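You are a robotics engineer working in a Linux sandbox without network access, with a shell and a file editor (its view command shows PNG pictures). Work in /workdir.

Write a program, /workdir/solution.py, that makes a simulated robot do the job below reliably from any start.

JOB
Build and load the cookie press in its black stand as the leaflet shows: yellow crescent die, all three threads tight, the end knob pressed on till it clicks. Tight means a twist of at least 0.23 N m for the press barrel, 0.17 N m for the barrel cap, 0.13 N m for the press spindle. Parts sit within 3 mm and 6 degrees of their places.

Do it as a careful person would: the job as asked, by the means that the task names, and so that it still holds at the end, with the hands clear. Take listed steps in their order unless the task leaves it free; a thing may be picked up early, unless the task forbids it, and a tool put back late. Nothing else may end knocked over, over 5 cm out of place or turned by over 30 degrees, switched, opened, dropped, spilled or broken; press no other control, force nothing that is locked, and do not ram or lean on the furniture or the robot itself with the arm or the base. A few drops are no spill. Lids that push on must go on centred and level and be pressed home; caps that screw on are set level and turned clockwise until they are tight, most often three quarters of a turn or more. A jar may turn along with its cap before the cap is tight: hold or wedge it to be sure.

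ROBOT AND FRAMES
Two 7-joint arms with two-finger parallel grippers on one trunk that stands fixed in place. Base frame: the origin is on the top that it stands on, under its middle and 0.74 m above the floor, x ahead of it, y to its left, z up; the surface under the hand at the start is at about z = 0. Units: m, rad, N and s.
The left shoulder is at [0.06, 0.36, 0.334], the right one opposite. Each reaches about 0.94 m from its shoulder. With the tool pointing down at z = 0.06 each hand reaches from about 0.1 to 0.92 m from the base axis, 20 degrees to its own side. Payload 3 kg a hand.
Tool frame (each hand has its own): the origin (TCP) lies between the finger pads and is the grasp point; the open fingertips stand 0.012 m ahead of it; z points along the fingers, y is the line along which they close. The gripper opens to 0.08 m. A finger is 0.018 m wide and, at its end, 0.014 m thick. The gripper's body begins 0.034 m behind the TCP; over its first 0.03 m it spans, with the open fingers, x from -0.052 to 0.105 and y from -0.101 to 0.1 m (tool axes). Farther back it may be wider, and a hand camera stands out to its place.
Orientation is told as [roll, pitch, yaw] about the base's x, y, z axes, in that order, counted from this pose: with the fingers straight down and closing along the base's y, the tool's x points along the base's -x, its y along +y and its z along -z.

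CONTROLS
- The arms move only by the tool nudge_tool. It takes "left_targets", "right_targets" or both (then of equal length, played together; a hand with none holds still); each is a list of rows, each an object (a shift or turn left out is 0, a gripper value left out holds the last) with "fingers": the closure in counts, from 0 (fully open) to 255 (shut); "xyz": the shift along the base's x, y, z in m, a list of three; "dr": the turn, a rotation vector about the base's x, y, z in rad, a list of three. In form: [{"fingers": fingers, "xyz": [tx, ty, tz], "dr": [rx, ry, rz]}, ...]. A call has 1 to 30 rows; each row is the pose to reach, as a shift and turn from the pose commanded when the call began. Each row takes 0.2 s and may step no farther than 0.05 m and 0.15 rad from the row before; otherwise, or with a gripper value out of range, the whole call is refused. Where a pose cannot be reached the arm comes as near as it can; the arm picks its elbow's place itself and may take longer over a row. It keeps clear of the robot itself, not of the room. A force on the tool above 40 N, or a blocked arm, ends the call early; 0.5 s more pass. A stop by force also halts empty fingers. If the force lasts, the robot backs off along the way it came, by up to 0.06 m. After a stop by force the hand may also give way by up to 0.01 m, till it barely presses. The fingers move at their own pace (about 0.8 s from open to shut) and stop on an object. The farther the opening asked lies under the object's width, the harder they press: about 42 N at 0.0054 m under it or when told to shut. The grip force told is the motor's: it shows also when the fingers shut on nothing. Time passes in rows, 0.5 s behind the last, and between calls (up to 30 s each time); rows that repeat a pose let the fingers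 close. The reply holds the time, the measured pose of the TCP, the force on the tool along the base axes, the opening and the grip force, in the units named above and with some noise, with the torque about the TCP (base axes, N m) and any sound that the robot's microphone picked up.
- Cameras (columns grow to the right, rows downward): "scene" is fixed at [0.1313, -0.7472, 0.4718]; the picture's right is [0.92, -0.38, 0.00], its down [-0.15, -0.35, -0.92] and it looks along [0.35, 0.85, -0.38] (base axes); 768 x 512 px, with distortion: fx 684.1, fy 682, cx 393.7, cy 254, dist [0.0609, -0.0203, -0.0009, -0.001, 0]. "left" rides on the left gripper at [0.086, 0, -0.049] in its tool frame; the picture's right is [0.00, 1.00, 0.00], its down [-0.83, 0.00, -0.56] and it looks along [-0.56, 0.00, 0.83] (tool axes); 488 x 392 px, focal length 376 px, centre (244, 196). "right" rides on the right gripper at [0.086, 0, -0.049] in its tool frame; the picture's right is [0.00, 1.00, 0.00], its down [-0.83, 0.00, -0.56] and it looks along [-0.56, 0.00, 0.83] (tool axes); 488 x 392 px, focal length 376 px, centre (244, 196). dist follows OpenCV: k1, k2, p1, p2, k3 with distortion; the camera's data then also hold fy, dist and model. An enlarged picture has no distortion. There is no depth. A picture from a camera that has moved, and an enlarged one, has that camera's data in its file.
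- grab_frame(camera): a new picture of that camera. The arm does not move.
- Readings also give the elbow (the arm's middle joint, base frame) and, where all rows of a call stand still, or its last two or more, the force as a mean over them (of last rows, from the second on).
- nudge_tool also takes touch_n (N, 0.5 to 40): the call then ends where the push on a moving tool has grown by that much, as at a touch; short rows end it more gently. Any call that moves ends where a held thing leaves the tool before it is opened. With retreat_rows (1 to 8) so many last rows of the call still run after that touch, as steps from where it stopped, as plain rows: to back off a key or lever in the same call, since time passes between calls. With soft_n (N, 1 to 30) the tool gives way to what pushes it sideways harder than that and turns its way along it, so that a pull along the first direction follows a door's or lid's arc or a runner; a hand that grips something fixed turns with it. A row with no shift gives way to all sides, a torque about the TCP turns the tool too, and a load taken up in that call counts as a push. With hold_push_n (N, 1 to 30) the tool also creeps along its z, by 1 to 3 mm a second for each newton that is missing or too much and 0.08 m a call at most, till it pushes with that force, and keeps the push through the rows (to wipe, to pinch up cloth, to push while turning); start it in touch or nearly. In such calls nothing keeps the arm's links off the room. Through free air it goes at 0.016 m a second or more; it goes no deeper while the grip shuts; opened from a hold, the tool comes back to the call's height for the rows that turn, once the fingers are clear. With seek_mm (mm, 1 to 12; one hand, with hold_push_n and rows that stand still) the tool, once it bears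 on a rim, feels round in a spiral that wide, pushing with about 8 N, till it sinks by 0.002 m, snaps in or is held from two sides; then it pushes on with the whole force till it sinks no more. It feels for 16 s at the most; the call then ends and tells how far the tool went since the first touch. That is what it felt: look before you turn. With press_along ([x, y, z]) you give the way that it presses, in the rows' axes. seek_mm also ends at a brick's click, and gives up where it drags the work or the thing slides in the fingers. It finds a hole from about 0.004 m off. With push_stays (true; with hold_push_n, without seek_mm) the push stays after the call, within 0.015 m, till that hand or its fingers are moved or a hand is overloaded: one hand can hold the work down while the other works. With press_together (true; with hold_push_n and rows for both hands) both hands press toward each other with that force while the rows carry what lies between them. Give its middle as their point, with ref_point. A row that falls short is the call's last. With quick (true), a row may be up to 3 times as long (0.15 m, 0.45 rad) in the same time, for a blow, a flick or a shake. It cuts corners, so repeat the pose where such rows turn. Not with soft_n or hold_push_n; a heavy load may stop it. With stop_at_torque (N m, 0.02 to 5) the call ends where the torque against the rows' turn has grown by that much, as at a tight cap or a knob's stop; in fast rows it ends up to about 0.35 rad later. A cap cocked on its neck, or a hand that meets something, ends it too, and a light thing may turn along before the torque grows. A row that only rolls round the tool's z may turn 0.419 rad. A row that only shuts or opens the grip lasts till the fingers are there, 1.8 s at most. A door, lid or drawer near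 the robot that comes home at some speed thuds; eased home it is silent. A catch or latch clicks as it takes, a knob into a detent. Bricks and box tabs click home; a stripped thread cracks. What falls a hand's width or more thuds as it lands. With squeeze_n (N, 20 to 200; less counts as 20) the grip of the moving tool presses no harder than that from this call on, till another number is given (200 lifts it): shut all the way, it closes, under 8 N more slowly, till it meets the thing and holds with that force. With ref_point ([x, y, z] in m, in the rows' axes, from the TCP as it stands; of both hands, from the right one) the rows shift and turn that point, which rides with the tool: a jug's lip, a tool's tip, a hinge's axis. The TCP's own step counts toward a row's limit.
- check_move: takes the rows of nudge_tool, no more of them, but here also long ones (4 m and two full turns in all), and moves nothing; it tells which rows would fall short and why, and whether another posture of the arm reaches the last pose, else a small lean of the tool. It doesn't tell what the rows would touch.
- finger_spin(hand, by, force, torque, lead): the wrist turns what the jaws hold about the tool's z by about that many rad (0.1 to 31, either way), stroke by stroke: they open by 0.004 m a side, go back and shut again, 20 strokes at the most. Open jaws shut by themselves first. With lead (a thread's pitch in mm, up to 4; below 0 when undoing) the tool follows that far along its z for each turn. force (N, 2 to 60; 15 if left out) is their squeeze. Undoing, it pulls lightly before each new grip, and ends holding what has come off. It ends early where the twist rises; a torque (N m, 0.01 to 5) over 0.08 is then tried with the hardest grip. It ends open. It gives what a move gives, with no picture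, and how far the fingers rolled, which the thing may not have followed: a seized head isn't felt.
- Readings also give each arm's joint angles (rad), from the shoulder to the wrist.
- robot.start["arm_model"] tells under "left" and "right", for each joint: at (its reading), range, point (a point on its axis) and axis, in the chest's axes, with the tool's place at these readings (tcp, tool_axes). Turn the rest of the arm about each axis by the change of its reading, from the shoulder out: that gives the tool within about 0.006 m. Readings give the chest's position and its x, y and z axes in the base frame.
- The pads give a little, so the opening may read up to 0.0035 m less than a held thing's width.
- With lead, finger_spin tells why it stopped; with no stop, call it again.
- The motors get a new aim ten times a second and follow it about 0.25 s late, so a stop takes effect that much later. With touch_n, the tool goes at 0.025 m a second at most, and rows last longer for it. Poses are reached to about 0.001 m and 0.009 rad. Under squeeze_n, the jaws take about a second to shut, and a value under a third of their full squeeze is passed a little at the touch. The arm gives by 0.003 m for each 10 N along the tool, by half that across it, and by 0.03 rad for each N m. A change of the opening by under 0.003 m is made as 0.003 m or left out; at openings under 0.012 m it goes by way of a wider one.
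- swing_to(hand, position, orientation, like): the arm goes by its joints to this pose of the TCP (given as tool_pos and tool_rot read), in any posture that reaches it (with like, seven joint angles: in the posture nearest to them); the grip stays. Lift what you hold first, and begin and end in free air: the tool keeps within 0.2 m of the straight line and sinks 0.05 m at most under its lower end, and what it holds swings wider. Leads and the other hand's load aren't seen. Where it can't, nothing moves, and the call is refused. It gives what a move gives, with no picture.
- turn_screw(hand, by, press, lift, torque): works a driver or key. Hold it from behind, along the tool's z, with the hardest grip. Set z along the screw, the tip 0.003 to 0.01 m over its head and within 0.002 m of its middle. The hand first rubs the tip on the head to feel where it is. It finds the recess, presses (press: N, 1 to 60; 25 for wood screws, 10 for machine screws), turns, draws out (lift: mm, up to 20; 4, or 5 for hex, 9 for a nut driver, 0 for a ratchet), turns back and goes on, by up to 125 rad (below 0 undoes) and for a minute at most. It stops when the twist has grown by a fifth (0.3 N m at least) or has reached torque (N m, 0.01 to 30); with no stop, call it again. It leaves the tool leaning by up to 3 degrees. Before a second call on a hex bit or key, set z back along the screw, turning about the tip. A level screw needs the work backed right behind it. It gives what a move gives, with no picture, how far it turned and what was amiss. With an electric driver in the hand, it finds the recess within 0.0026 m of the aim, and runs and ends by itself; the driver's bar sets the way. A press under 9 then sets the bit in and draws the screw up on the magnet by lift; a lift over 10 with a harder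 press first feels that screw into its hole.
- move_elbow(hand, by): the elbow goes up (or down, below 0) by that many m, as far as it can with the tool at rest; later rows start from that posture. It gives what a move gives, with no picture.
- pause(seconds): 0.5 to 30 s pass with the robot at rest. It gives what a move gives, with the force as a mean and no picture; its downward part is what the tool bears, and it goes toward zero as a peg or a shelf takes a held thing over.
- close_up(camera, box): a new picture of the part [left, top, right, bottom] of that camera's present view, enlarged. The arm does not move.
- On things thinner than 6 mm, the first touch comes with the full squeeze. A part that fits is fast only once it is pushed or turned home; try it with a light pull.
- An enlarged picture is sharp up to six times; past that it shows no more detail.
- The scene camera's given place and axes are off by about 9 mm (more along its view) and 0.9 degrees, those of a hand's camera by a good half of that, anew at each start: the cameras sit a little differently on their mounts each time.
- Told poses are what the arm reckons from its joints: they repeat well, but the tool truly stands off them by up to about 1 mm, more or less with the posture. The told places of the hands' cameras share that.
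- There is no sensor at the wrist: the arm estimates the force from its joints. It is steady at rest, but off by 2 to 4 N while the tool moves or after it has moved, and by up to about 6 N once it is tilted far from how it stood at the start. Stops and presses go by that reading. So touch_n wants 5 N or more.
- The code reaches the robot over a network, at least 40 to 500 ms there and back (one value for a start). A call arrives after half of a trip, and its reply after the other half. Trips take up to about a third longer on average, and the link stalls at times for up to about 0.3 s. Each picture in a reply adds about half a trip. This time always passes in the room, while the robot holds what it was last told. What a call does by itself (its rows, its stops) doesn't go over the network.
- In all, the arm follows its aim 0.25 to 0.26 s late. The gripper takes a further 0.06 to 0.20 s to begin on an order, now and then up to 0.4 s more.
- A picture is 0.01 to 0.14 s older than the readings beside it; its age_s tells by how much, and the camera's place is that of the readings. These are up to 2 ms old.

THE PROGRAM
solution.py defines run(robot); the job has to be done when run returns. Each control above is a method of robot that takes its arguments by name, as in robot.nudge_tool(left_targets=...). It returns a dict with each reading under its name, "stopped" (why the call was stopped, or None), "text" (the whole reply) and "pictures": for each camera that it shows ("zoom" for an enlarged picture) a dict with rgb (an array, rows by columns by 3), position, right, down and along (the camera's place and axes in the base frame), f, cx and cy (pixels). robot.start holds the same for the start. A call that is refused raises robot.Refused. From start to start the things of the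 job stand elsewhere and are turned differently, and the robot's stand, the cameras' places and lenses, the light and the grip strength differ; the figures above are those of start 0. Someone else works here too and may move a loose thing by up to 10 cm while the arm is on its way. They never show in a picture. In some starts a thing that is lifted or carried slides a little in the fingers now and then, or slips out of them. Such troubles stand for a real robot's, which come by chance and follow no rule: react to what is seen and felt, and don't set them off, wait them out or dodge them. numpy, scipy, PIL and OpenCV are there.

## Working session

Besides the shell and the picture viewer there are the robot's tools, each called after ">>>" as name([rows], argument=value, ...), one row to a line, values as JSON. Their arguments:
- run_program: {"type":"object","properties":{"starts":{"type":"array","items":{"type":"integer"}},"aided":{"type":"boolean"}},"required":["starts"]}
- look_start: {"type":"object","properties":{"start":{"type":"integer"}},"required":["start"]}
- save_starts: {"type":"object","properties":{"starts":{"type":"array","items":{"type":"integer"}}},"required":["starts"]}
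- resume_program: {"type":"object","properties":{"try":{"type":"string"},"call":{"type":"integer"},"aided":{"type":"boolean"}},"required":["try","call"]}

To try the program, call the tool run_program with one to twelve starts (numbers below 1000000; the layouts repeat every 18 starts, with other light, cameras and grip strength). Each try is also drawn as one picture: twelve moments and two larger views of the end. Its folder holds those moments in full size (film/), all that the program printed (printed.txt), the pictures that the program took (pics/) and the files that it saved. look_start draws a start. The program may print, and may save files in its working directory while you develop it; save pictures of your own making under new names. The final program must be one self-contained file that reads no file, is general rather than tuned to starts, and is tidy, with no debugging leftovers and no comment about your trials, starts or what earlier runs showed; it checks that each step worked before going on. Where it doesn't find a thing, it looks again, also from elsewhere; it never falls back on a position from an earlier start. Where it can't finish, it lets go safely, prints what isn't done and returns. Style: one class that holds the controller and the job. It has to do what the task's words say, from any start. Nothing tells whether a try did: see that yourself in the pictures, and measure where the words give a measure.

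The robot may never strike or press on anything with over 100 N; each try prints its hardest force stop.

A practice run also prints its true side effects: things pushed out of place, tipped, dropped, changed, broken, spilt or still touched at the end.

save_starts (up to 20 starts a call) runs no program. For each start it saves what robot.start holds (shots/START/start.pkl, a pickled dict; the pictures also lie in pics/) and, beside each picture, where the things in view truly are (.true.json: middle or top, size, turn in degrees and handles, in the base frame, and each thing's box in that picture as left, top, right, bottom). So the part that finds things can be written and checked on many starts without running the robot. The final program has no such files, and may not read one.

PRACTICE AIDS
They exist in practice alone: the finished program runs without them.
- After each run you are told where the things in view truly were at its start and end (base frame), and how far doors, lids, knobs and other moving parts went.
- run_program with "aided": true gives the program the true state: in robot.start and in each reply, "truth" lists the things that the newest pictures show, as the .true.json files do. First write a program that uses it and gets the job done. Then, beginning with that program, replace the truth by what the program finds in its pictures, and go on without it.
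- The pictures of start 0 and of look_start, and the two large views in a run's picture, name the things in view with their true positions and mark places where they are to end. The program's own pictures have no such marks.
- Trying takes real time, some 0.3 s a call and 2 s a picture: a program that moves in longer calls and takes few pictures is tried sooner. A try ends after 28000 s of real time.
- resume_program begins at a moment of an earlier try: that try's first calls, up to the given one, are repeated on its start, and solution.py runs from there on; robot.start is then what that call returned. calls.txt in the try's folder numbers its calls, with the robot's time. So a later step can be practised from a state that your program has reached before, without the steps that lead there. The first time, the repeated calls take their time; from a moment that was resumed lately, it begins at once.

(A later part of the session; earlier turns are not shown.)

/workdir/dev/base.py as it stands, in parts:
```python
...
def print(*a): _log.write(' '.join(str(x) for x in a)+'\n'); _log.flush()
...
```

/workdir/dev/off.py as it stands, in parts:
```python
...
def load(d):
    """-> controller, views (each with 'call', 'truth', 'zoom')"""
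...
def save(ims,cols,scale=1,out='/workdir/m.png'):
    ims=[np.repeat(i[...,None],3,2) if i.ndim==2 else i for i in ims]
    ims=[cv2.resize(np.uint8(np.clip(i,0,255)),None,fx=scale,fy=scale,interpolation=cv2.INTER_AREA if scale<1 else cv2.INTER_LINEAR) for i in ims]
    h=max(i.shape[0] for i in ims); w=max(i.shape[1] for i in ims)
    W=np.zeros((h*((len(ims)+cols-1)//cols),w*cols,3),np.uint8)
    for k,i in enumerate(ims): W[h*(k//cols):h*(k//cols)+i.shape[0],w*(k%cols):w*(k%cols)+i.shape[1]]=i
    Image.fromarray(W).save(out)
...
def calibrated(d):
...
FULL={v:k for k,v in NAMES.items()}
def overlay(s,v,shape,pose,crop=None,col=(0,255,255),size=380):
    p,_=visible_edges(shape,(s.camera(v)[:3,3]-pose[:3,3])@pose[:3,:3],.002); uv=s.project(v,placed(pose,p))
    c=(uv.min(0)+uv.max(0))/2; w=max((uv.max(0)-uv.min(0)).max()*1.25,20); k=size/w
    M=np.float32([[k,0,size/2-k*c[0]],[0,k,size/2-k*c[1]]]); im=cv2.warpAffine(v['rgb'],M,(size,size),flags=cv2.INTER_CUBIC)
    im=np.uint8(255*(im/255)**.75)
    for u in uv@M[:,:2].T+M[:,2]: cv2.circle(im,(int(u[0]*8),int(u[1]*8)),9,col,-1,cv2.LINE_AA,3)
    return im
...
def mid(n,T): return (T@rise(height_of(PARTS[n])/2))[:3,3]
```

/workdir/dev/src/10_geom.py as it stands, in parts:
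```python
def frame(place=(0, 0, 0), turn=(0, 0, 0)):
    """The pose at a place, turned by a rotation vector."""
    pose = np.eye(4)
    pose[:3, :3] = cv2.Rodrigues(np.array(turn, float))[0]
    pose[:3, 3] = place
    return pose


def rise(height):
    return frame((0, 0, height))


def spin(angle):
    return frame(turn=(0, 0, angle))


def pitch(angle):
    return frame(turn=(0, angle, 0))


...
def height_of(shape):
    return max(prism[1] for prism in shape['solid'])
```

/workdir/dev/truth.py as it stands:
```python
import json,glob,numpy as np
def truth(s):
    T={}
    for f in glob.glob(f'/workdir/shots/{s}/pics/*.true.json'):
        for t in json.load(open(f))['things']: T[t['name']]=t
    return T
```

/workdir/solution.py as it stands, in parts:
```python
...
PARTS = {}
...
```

```bash
cd /workdir; cat > /tmp/o.py <<'E'
import sys,time; sys.path.insert(0,'/workdir/dev')
from off import *
G=pickle.load(open('/tmp/G.pkl','rb')); ims=[]; C={}
for a in sys.argv[1:]:
    st,n,k=a.split(':'); d='runs/017_start'+st; s=C.get(d) or C.setdefault(d,calibrated(d))
    V=[v for v in s.V if v['name']==FULL[n]]
    for i in k: ims.append(overlay(s,V[int(i)],PARTS[n],G[d,n]))
save(ims,4)
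E
python3 /tmp/o.py 7:ring:01 7:dough:0 5:dough:0 7:cap:01 1:piston:01 7:spindle:01 7:handle:02 7:barrel:01 1:barrel:02
```

```text
(no output)
```

View /workdir/m.png

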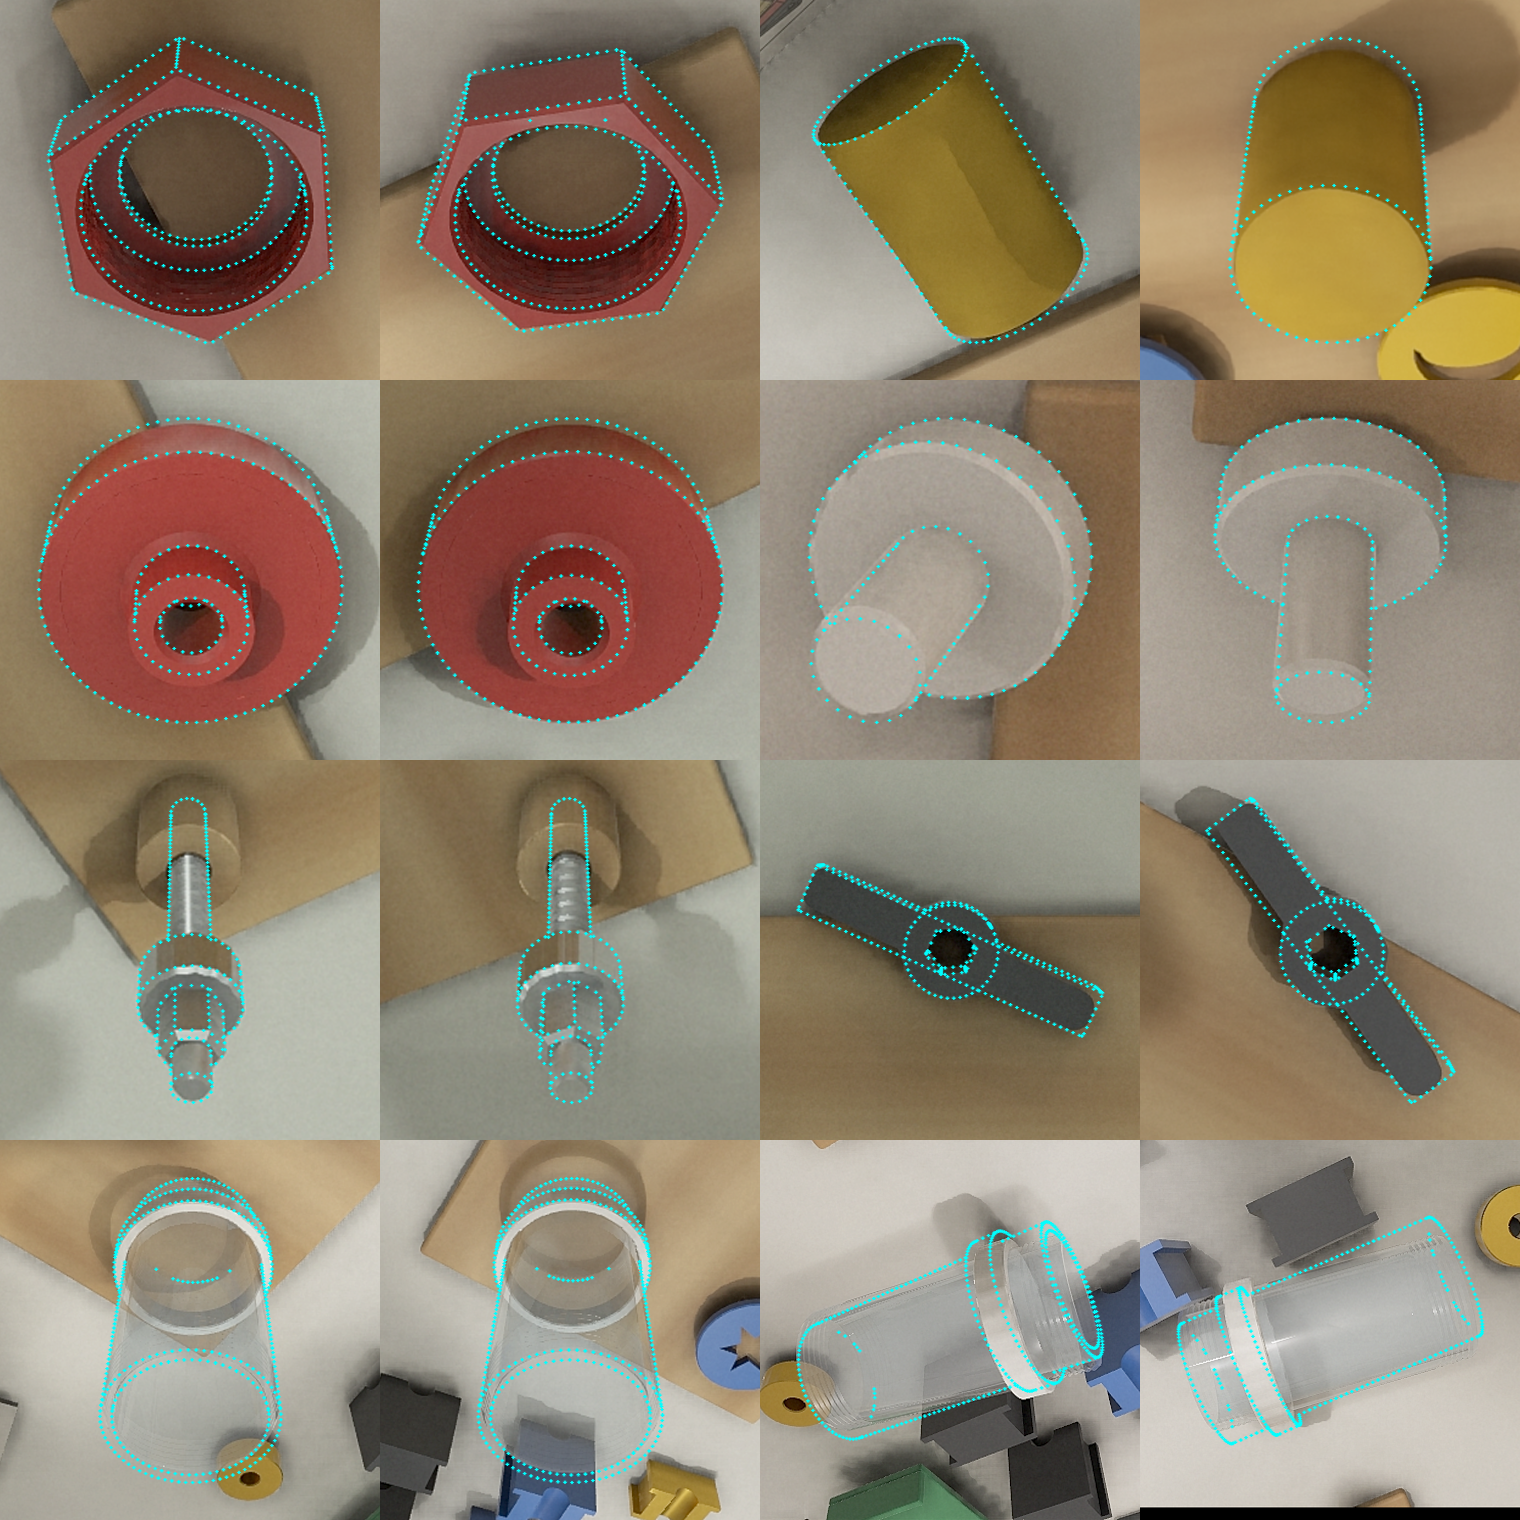

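```bash
cd /workdir; cat > dev/dims.py <<'E'
import sys,time; sys.path.insert(0,'/workdir/dev')
from off import *
G=pickle.load(open('/tmp/G.pkl','rb'))
M={'ring':(dict(a=28,lip=3,ri=17,rb=24,top=20,bot=0),lambda a,lip,ri,rb,top,bot:([(bot,top,a,6)],[(bot,lip,ri,0),(lip,top,rb,0)])),
'die':(dict(r=22,top=4,bot=0),lambda r,top,bot:([(bot,top,r,0)],[])),
'barrel':(dict(r=23,c0=18,c1=26,rc=26.5,top=95,bot=0,ri=23),lambda r,c0,c1,rc,top,bot,ri:([(bot,top,r,0),(c0,c1,rc,0)],[(bot,top,r,0),(c0,c1,ri,0)])),
'dough':(dict(r=17,top=52,bot=0),lambda r,top,bot:([(bot,top,r,0)],[])),
'piston':(dict(r=19,h=12,rs=7,top=40,bot=0),lambda r,h,rs,top,bot:([(bot,h,r,0),(h,top,rs,0)],[])),
'cap':(dict(r=28,h=16,rb=11,top=30,bot=0,ri=5.5),lambda r,h,rb,top,bot,ri:([(bot,h,r,0),(h,top,rb,0)],[(bot,12,23.5,0),(12,top,ri,0)])),
'spindle':(dict(r=5,c0=75,c1=85,rc=11,a=6,h=99,rp=4,top=110),lambda r,c0,c1,rc,a,h,rp,top:([(0,c0,r,0),(c0,c1,rc,0),(c1,h,a,6),(h,top,rp,0)],[])),
'handle':(dict(l=45,w=7,r=13,a=6.3,top=14,bot=0),lambda l,w,r,a,top,bot:([(bot,top,(l,w),4),(bot,top,r,0)],[(bot,top,a,6)])),
'knob':(dict(r=10,h=12,r2=7,top=17,bot=0,ri=4),lambda r,h,r2,top,bot,ri:([(bot,h,r,0),(h,top,r2,0)],[(bot,10,ri,0)]))}
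def shape(n,p):
    mm=lambda P:[(a/1e3,b/1e3,tuple(np.array(c)/1e3) if k==4 else c/1e3,k) for a,b,c,k in P]
    s,h=M[n][1](**p); return dict(solid=mm(s),holes=mm(h))
C={d:calibrated(d) for d in sorted(glob.glob('runs/017*'))}
for n in sys.argv[1:]:
    cases=[]
    for d,s in C.items():
        V=[v for v in s.V if v['name']==FULL[n]]; t=s.truth[FULL[n]]
        if len(V)<2: continue
        T=G[d,n].copy(); H=height_of(PARTS[n]); c=mid(n,T); flat=t['tilt'] in (0,180)
        if flat: T=frame((*c[:2],round((t['centre'][2]-H/2)/.004)*.004+H/2))@spin(np.radians(t['yaw']))@pitch(np.radians(t['tilt']))@rise(-H/2)
        else: T[2,3]+=t['centre'][2]-c[2]
        cases.append((s,V,T,frame(mid(n,T)),(.01,.01,1e-5,*([1e-4,1e-4,.1] if flat else [.1]*3))))
    def val(p):
        sh=shape(n,p); return np.mean([s.fit(sh,T,V,(.002,.0012,.0008,.0008),sl,ab)[1] for s,V,T,ab,sl in cases])
    p=dict(M[n][0]); best=val(p); b0=best
    for st in (1,.5,.25):
        for k in p:
            for sg in (1,-1):
                while True:
                    q=dict(p); q[k]+=sg*st; v=val(q)
                    if v>best+.0005: p,best=q,v
                    else: break
    print(n,round(b0,3),round(best,3),p,flush=True)
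E
(python3 dev/dims.py ring die barrel dough knob > /tmp/a.txt &  python3 dev/dims.py piston cap spindle handle > /tmp/b.txt; wait); cat /tmp/a.txt /tmp/b.txt;  python3 /tmp/o.py 7:knob:01 1:knob:01 11:knob:01 10:knob:01 0:handle:012 10:handle:0
```

```text
ring 0.551 0.697 {'a': 27.75, 'lip': 3.25, 'ri': 16.75, 'rb': 24.75, 'top': 19.75, 'bot': 0.75}
die 0.8 0.809 {'r': 22, 'top': 4, 'bot': 0.25}
barrel 0.35 0.428 {'r': 23, 'c0': 17, 'c1': 26.75, 'rc': 26.25, 'top': 92, 'bot': 0.25, 'ri': 23.25}
dough 0.534 0.604 {'r': 17, 'top': 51, 'bot': 1.5}
knob 0.6 0.67 {'r': 10, 'h': 12.5, 'r2': 8.25, 'top': 15.75, 'bot': 0.5, 'ri': 4.25}
piston 0.577 0.73 {'r': 19, 'h': 11.25, 'rs': 7.5, 'top': 39.0, 'bot': 1.5}
cap 0.638 0.734 {'r': 28, 'h': 15.5, 'rb': 11, 'top': 30, 'bot': 1.0, 'ri': 6.5}
spindle 0.484 0.55 {'r': 5, 'c0': 76, 'c1': 84.75, 'rc': 11.25, 'a': 6, 'h': 98.75, 'rp': 4, 'top': 107.75}
handle 0.363 0.532 {'l': 44.5, 'w': 6, 'r': 14.25, 'a': 6.3, 'top': 14.25, 'bot': 0.5}
```

View /workdir/m.png

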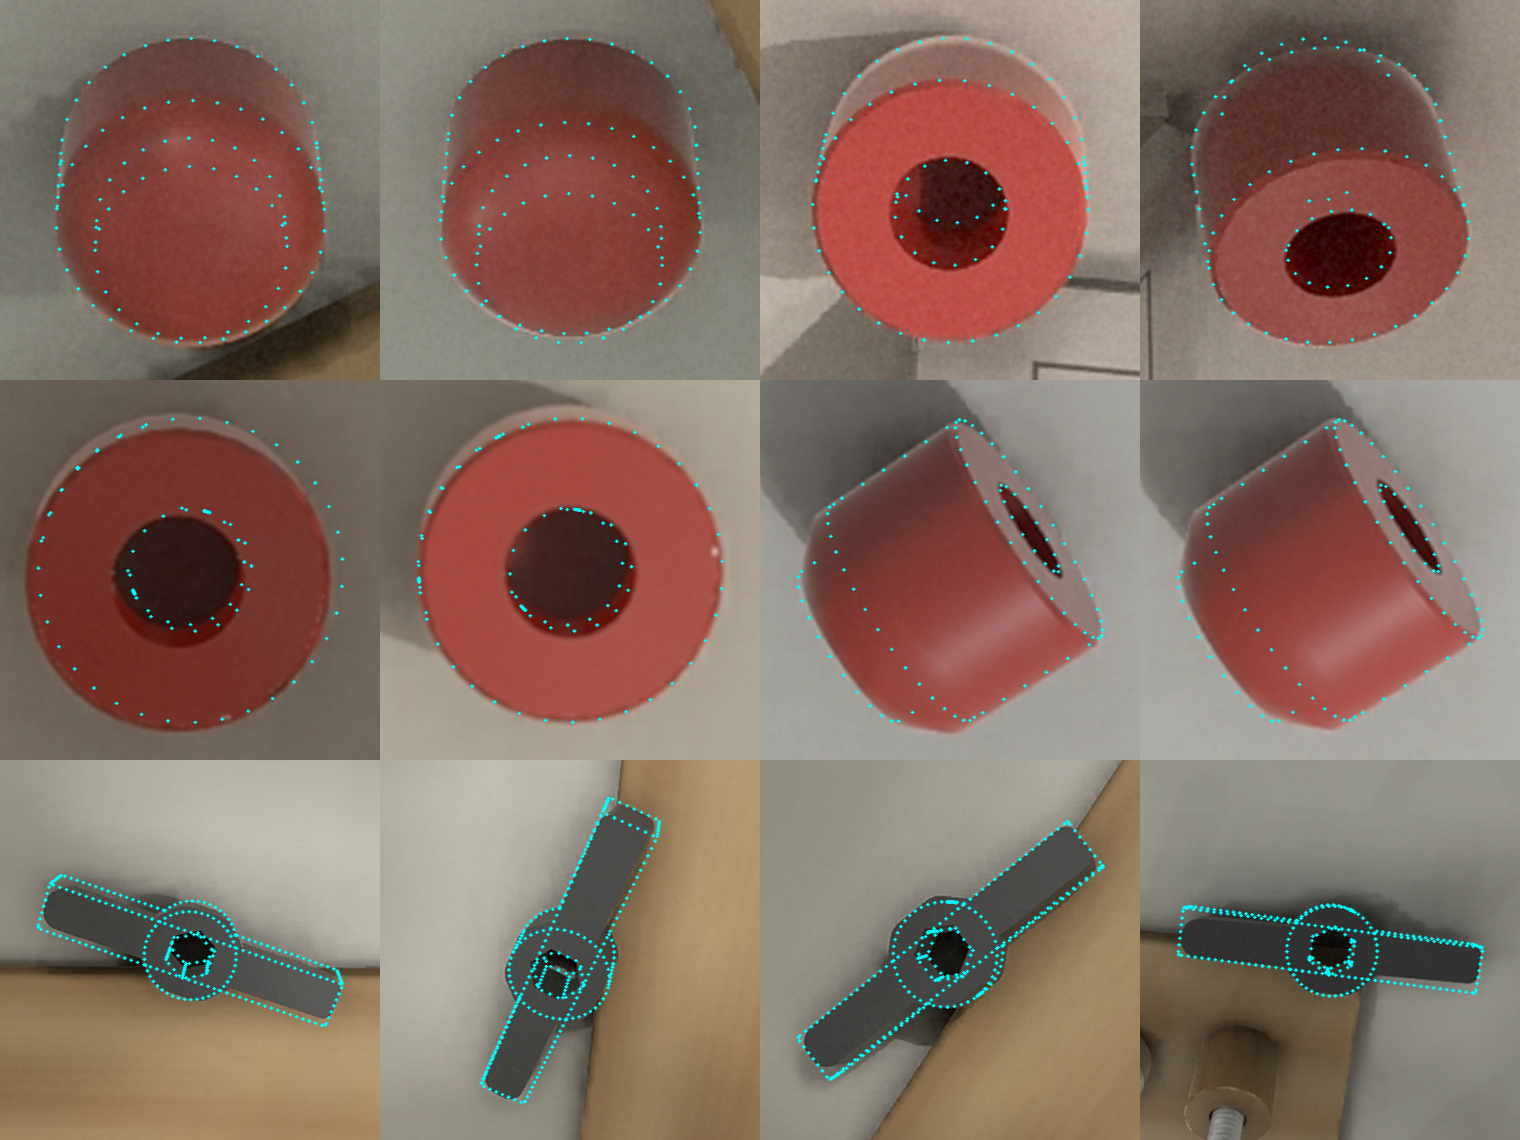

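```bash
cd /workdir; ls; ls dev dev/src dev/exp runs | head -120; cat dev/build.sh
```

```text
dev
m.png
m0.png
m1.png
m2.png
pics
runs
shots
solution.py
start0
dev:
am.py
base.py
build.sh
cal1.py
dims.py
exp
kin.py
leaf.py
mont.py
off.py
refus.py
show.sh
src
sweep.py
truth.py

dev/exp:
collect.py
log.py
survey1.py

dev/src:
00_head.py
05_const.py
10_geom.py
20_motion.py
30_vision.py
35_fit.py

runs:
002_start2
003_start2
004_start2
005_start3
006_start3
007_start3
008_start3
009_start3
010_start3
011_start3
012_start3
013_start3
014_start3
015_start1
015_start10
015_start5
016_start0
016_start1
016_start10
016_start3
016_start5
016_start7
017_start0
017_start1
017_start10
017_start11
017_start15
017_start16
017_start5
017_start7
cd /workdir; cat dev/src/*.py $@ > solution.py; python3 -c "import ast;ast.parse(open('solution.py').read())"
```

```bash
cd /workdir; cat dev/src/00_head.py dev/src/05_const.py dev/src/10_geom.py
```

```text
"""Builds and loads the cookie press in its stand.

The hand cameras are calibrated on the screws of the stand and map the table. Each part is
then found by fitting its shape to the edges in the pictures, stood upright if need be, taken
from above and set on the press by touch. Poses are 4x4 matrices in the base frame.
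"""
import itertools

import cv2
import numpy as np
from scipy import ndimage
from scipy.optimize import least_squares
from scipy.spatial.transform import Rotation

SIDE = {'left': 1, 'right': -1}
DOWN = np.diag([-1., 1., -1., 1.])  # the tool with its fingers straight down
LENS = np.array([.086, 0, -.049])  # the hand camera in the tool frame
LENS_LEAN = .598  # the angle between the fingers and that camera's line of sight
EYE = np.array([[0, -np.cos(LENS_LEAN), -np.sin(LENS_LEAN), 0], [1, 0, 0, 0],
                [0, -np.sin(LENS_LEAN), np.cos(LENS_LEAN), 0], [0, 0, 0, 1]])  # its axes
VIEW, FOCAL = np.array([488, 392]), 376  # its picture's size and focal length in pixels
FULL_OPENING = .08
SCREWS = np.array([(x, y, .0075) for x in (.035, -.035) for y in (.035, -.035)])  # on the stand

# A prism is (bottom, top, half width, sides): 0 sides mean round, and a box has two half widths.
# A part's frame lies in the middle of its underside, with z up as it sits in the press.
PARTS = {
    'ring': dict(solid=[(0, .02, .028, 6)], holes=[(0, .003, .017, 0), (.003, .02, .0235, 0)], colour='red'),
    'die': dict(solid=[(0, .004, .022, 0)], holes=[], colour='yellow'),
    'barrel': dict(solid=[(0, .095, .023, 0), (.0155, .024, .0265, 0)], holes=[(0, .095, .02, 0)], colour='plain'),
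    'dough': dict(solid=[(0, .052, .0175, 0)], holes=[], colour='yellow'),
    'piston': dict(solid=[(0, .01, .019, 0), (.01, .04, .007, 0)], holes=[], colour='plain'),
    'cap': dict(solid=[(0, .018, .028, 0), (.018, .03, .01, 0)], holes=[(0, .012, .0235, 0), (.012, .03, .0055, 0)],
                colour='red'),
    'spindle': dict(solid=[(0, .075, .005, 0), (.075, .086, .0113, 0), (.086, .1, .006, 6), (.1, .11, .004, 0)],
                    holes=[], colour='plain'),
    'handle': dict(solid=[(0, .014, (.045, .007), 4), (0, .014, .0135, 0)], holes=[(0, .014, .0063, 6)], colour='black'),
    'knob': dict(solid=[(0, .012, .01, 0), (.012, .017, .007, 0)], holes=[(0, .01, .004, 0)], colour='red'),
}
FIXTURES = [([(-1, 0, (2, 2), 4),  # the table
              (0, 1.2, .05, 0), (0, .1, (.07, .09), 4)], np.eye(4)),  # the robot's pole and its foot
            ]
CELL = .002
GRID_CORNER, GRID = np.array([0, -.7, 0]), (380, 760)


def frame(place=(0, 0, 0), turn=(0, 0, 0)):
    """The pose at a place, turned by a rotation vector."""
    pose = np.eye(4)
    pose[:3, :3] = cv2.Rodrigues(np.array(turn, float))[0]
    pose[:3, 3] = place
    return pose


def rise(height):
    return frame((0, 0, height))


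def spin(angle):
    return frame(turn=(0, 0, angle))


def pitch(angle):
    return frame(turn=(0, angle, 0))


def placed(pose, points):
    """Points of a pose's own frame (or of a stack of poses) in the frame outside it."""
    return points @ pose[..., :3, :3].swapaxes(-1, -2) + pose[..., None, :3, 3]


def turn_between(start, goal):
    return Rotation.from_matrix(goal[..., :3, :3] @ start[..., :3, :3].swapaxes(-1, -2)).as_rotvec()


def prism_distance(prism, points):
    """The signed distance of points from a prism, given in the prism's own frame."""
    bottom, top, across, sides = prism
    x, y = np.abs(points[..., 0]), np.abs(points[..., 1])
    if sides == 4:
        out = np.maximum(x - across[0], y - across[1])
    elif sides == 6:
        out = np.maximum(x, x / 2 + y * .866) - across
    else:
        out = np.hypot(x, y) - across
    beyond = np.maximum(bottom - points[..., 2], points[..., 2] - top)
    return np.where((out > 0) & (beyond > 0), np.hypot(out, beyond), np.maximum(out, beyond))


def distance(prisms, pose, points):
    """The signed distance of points from a body of prisms at a pose."""
    inside = (points - pose[:3, 3]) @ pose[:3, :3]
    return np.min([prism_distance(prism, inside) for prism in prisms], axis=0)


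def finger_corners(opening):
    """The corners of the two fingers in the tool frame."""
    return np.array([[(x, side * (opening / 2 + y), z) for x in (-.009, .009)
                      for z, thick in ((.012, .014), (0, .016), (-.012, .022), (-.024, .027))
                      for y in (0, thick)] for side in (-1, 1)])


def hand_balls(opening):
    """Balls (x, y, z, radius) in the tool frame that cover the hand and its camera."""
    fingers = np.pad(finger_corners(opening).reshape(-1, 3), ((0, 0), (0, 1)))
    palm = [(x, y, -.042, .011) for x in (-.014, .014) for y in np.linspace(-.095, .095, 9)]
    body = [(0, y, z, .03) for y in np.linspace(-.078, .078, 5) for z in (-.064, -.085)]
    rest = [(-.04, 0, -.064, .025), (.05, 0, -.078, .018), (.085, 0, -.067, .029),
            (0, 0, -.145, .068), (0, 0, -.207, .065)]
    return np.concatenate([fingers, palm, body, rest])


def view_pose(target, away, lean, yaw):
    """The tool pose whose camera looks at a target from so far away, leaning off the vertical."""
    tool = spin(yaw) @ pitch(LENS_LEAN - lean) @ DOWN
    sight = np.array([np.sin(lean) * np.cos(yaw), np.sin(lean) * np.sin(yaw), -np.cos(lean)])
    return frame(target - away * sight - tool[:3, :3] @ LENS) @ tool


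def prism_edges(prism, eye, spacing):
    """Points along the edges of a prism, and their directions. A round one has its outline from an eye."""
    bottom, top, across, sides = prism
    if sides == 4:
        corners = np.array([(1, 1), (-1, 1), (-1, -1), (1, -1)]) * across
    else:
        count = sides or int(2 * np.pi * across / spacing) + 4
        angles = (np.arange(count) + .5) * 2 * np.pi / count
        corners = np.c_[np.cos(angles), np.sin(angles)] * across / np.cos(np.pi / count)
    uprights = corners
    if not sides:
        angles = np.arctan2(eye[1], eye[0]) + np.arccos(across / max(np.hypot(*eye[:2]), across)) * np.array([-1, 1])
        uprights = np.c_[np.cos(angles), np.sin(angles)] * across
    starts = np.concatenate([np.c_[corners, np.full(len(corners), z)] for z in (bottom, top)]
                            + [np.c_[uprights, np.full(len(uprights), bottom)]])
    rim = np.c_[np.roll(corners, -1, 0) - corners, np.zeros(len(corners))]
    runs = np.concatenate([rim, rim, np.tile([0, 0, top - bottom], (len(uprights), 1))])
    lengths = np.linalg.norm(runs, axis=1)
    counts = np.maximum(np.int32(lengths / spacing), 1)
    edge = np.repeat(np.arange(len(runs)), counts)
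    along = (np.arange(len(edge)) - (np.cumsum(counts) - counts)[edge] + .5) / counts[edge]
    return starts[edge] + runs[edge] * along[:, None], (runs / lengths[:, None])[edge]


def visible_edges(shape, eye, spacing):
    """The points and directions of a shape's edges that an eye sees, all in the shape's frame."""
    edges = [prism_edges(prism, eye, spacing) for prism in shape['solid'] + shape['holes']]
    points, directions = (np.concatenate(column) for column in zip(*edges))
    sight = (eye - points) / np.linalg.norm(eye - points, axis=1, keepdims=True)
    rays = points + sight * (.0004 * np.arange(14) ** 2)[:, None, None]
    depth = np.max([distance(shape['solid'], np.eye(4), rays)]
                   + [-prism_distance(hole, rays) for hole in shape['holes']], axis=0)
    seen = (depth.min(0) > -.0001) & (depth[0] < .0001)
    return points[seen], directions[seen]


def height_of(shape):
    return max(prism[1] for prism in shape['solid'])
```

```bash
cd /workdir; cat dev/src/20_motion.py
```

```text
class CookiePress:
    """The controller of both arms, and the job."""

    def __init__(self, robot):
        self.robot = robot
        self.now = robot.start
        self.chest = np.array(robot.start['chest position'])
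        self.arm = {hand: {key: np.array(value, float) for key, value in model.items()}
                    for hand, model in robot.start['arm_model'].items()}
        self.mount = {hand: np.eye(4) for hand in SIDE}  # corrections of the cameras' told poses
        self.fixtures = list(FIXTURES)
        self.room = None  # the distance from the table and its clutter, on a grid
        self.stand = None
        self.where = {}  # the pose of each part that stands somewhere
        self.held = None  # the hand that holds a part, the part's name and its pose in the tool

    # Readings and plain moves

    def call(self, control, **arguments):
        self.now = getattr(self.robot, control)(**arguments)
        return self.now

    def joints(self, hand):
        return np.array(self.now[hand + '_joint angles'])

    def tool(self, hand):
        turn = Rotation.from_euler('xyz', self.now[hand + '_tool_rot']).as_rotvec()
        return frame(self.now[hand + '_tool_pos'], turn) @ DOWN

    def glide(self, hand, goal, step=.015, **options):
        """Moves the tool straight to a pose. Returns why it was stopped, if it was."""
        start = self.tool(hand)
        shift, turn = goal[:3, 3] - start[:3, 3], turn_between(start, goal)
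        count = int(np.clip(max(np.linalg.norm(shift) / step, np.linalg.norm(turn) / .1) + 1, 1, 30))
        rows = [{'xyz': list(shift * part), 'dr': list(turn * part)}
                for part in np.arange(1, count + 1) / count]
        return self.call('nudge_tool', **{hand + '_targets': rows}, **options)['stopped']

    def open_to(self, hand, opening, **options):
        counts = int(round(255 * (1 - np.clip(opening / FULL_OPENING, 0, 1))))
        self.call('nudge_tool', **{hand + '_targets': [{'fingers': counts}] * 3}, **options)

    # Kinematics and free space

    def forward(self, hand, joints):
        """The tool's poses, and the points and axes of the joints, for rows of joint angles."""
        arm = self.arm[hand]
        link = np.tile(frame(self.chest), (len(joints), 1, 1))
        points, axes = [], []
        for angles, point, axis in zip((joints - arm['at']).T, arm['point'], arm['axis']):
            points.append(placed(link, point[None])[:, 0])
            axes.append(link[:, :3, :3] @ axis)
            link[:, :3, :3] = link[:, :3, :3] @ Rotation.from_rotvec(np.outer(angles, axis)).as_matrix()
            link[:, :3, 3] = points[-1] - link[:, :3, :3] @ point
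        tool = frame(arm['tcp'], Rotation.from_matrix(arm['tool_axes'].T).as_rotvec())
        return link @ tool, np.stack(points, 1), np.stack(axes, 1)

    def inverse(self, hand, goals, joints, ease=.3):
        """Joint angles for tool poses, from first guesses, and a cost: inf where out of reach."""
        low, high = self.arm[hand]['range'].T
        for left in range(40, -1, -1):
            tools, points, axes = self.forward(hand, joints)
            miss = np.c_[goals[:, :3, 3] - tools[:, :3, 3], .3 * turn_between(tools, goals)]
            rates = np.concatenate([np.cross(axes, tools[:, None, :3, 3] - points), .3 * axes], 2)
            grade = rates.swapaxes(1, 2) @ rates
            outward = (2 * joints - low - high) / (high - low)
            drift = -ease * (outward ** 7 + outward * [0, 0, .5, 0, .3, 0, 0]) * (left > 8)
            wanted = miss - np.einsum('nji,nj->ni', rates, drift)
            step = drift + (rates @ np.linalg.solve(grade + 3e-4 * np.eye(6), wanted[..., None]))[..., 0]
            step /= np.maximum(1, np.abs(step).max(1, keepdims=True) / .4)
            joints = np.clip(joints + step, low + .04, high - .04)
        slack = np.minimum(joints - low, high - joints)
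        stiffest = np.sqrt(np.abs(np.linalg.eigvalsh(grade)[:, 0]))
        cost = (np.maximum(0, 1 - slack / .45).sum(1) * 3 + np.maximum(0, 1 - stiffest / .07) * 6
                + .4 * np.abs(joints[:, 2]) + .3 * np.abs(joints[:, 4]))
        return joints, np.where(np.linalg.norm(miss, axis=1) < .001, cost, np.inf)

    def gap(self, points, without=()):
        """How far points are from the nearest thing, leaving out the parts named."""
        bodies = self.fixtures + [(PARTS[name]['solid'], pose) for name, pose in self.where.items()
                                  if name not in without]
        gaps = [distance(prisms, pose, points) for prisms, pose in bodies]
        if self.room is not None:
            cells = np.moveaxis((points - GRID_CORNER) / CELL, -1, 0)
            gaps.append(ndimage.map_coordinates(self.room, cells, order=1, cval=1))
        return np.min(gaps, axis=0)

    def balls(self, hand):
        """The balls that cover a hand as it is now, with what it holds."""
        balls = hand_balls(self.now[hand + '_opening'])
        if self.held and self.held[0] == hand:
            balls = np.r_[balls, part_balls(*self.held[1:])]
        return balls

    def hand_gap(self, tools, balls, without=()):
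        return (self.gap(placed(tools, balls[:, :3]), without) - balls[:, 3]).min(-1)

    def arm_balls(self, hand, joints):
        """Centres and radii of the balls that cover an arm from the elbow on, and the tool's poses."""
        tools, points, _ = self.forward(hand, joints)
        elbow, wrist = points[:, 3:4], points[:, 4:5]
        forearm = elbow + np.linspace(0, 1, 5)[:, None] * (wrist - elbow)
        return forearm, np.array([.085, .09, .09, .085, .07]), tools

    def arm_gap(self, hand, joints):
        """How far the forearm is from the nearest thing, and the arm from the other arm."""
        centres, radii, tools = self.arm_balls(hand, joints)
        gap = (self.gap(centres) - radii).min(1)
        other, = set(SIDE) - {hand}
        their_centres, _, their_tool = self.arm_balls(other, self.joints(other)[None])
        palm = np.array([[0, 0, -.07]])
        ours = np.concatenate([centres, placed(tools, palm)], 1)
        theirs = np.concatenate([their_centres, placed(their_tool, palm)], 1)
        return np.minimum(gap, np.linalg.norm(ours[:, :, None] - theirs, axis=-1).min((1, 2)) - .24)

    def postures(self, hand, goals):
        """The best free posture for each tool pose, and its cost: inf where there is none."""
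        goals, now = np.array(goals), self.joints(hand)
        arm = self.arm[hand]
        seeds = np.tile([now] + [[0, .2, elbow, 2, 0, 1, roll] for elbow, roll in
                                 ((0, -2.4), (0, .8), (.9, -.8), (-.9, -.8))], (len(goals), 1, 1))
        wrists = placed(goals, np.array([[0, 0, -.2]]))[:, 0] - arm['point'][0]
        seeds[:, 1:, 0] = (np.arctan2(wrists[:, 1], wrists[:, 0]) * arm['axis'][0, 2])[:, None]
        joints, cost = self.inverse(hand, np.repeat(goals, 5, 0), seeds.reshape(-1, 7))
        cost += np.abs(joints - now) @ [.4, .4, .3, .3, .3, .3, .15]
        cost[self.arm_gap(hand, joints) < .01] = np.inf
        best = cost.reshape(-1, 5).argmin(1) + 5 * np.arange(len(goals))
        return joints[best], cost[best]

    def route(self, hand, goal):
        """Postures between which the joints can go straight, from now to a goal; None if blocked."""
        ends, balls = np.array([self.joints(hand), goal]), self.balls(hand)
        tools = self.forward(hand, ends)[0]
        nodes = [ends]
        for height in (.04, .09, .16, .26):
            raised, cost = self.inverse(hand, rise(height) @ tools, ends, ease=0)
            nodes.append(raised[np.isfinite(cost)])
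        over = [frame((.33, y * SIDE[hand], .38)) @ spin(yaw) @ DOWN for y in (0, .3) for yaw in (-1, 1)]
        high, cost = self.postures(hand, over)
        nodes = np.concatenate(nodes + [high[np.isfinite(cost)]])
        margin = min(.012, .8 * self.hand_gap(tools, balls).min())
        known = {}

        def free(a, b):
            if (a, b) not in known:
                path = np.linspace(nodes[a], nodes[b], int(np.abs(nodes[b] - nodes[a]).max() / .025) + 4)
                known[a, b] = (self.hand_gap(self.forward(hand, path)[0], balls).min() >= margin
                               and self.arm_gap(hand, path[2:]).min() > 0)
            return known[a, b]

        ways = [(0, *via, 1) for count in range(4)
                for via in itertools.permutations(range(2, len(nodes)), count)]
        ways.sort(key=lambda way: np.linalg.norm(np.diff(nodes[list(way)], axis=0), axis=1).sum() + .5 * len(way))
        for way in ways:
            if all(free(a, b) for a, b in zip(way, way[1:])):
                return nodes[list(way[1:])]
        return None

    def swing(self, hand, joints):
        """Goes straight in the joints to a posture, in as many hops as keep the tool near a line."""
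        path = np.linspace(self.joints(hand), joints, 11)
        tools = self.forward(hand, path)[0]
        places = tools[:, :3, 3]
        strays = np.linalg.norm(places - np.linspace(places[0], places[-1], 11), axis=1).max()
        if strays > .15 or min(places[0, 2], places[-1, 2]) - places[:, 2].min() > .03:
            self.swing(hand, path[5])
            return self.swing(hand, joints)
        angles = Rotation.from_matrix((tools[-1] @ DOWN)[:3, :3]).as_euler('xyz')
        stopped = self.call('swing_to', hand=hand, position=list(places[-1]), orientation=list(angles),
                            like=list(joints))['stopped']
        if stopped:
            raise RuntimeError(f'the {hand} arm was stopped on its way: {stopped}')

    def travel(self, hand, joints):
        """Takes an arm through free air to a posture. Tells whether there was a way."""
        way = self.route(hand, joints)
        if way is None:
            return False
        try:
            for posture in way:
                self.swing(hand, posture)
        except self.robot.Refused:
            return False
        return True

    def reach(self, hand, goals, extra=0):
        """Travels to the cheapest of some tool poses that it can get to. Returns its index or None."""
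        joints, cost = self.postures(hand, goals)
        cost = cost + extra
        cost[self.hand_gap(np.array(goals), self.balls(hand)) < .008] = np.inf
        for index in np.argsort(cost)[:4]:
            if np.isfinite(cost[index]) and self.travel(hand, joints[index]):
                return index
        return None

    def park(self, hand):
        """Takes a hand up and out to its own side, unless it is there."""
        place = np.array([.34, .7 * SIDE[hand], .46])
        if np.linalg.norm(self.tool(hand)[:3, 3] - place) > .02:
            self.reach(hand, [frame(place) @ spin(yaw * SIDE[hand]) @ DOWN for yaw in (0, .9, 1.8)])
```

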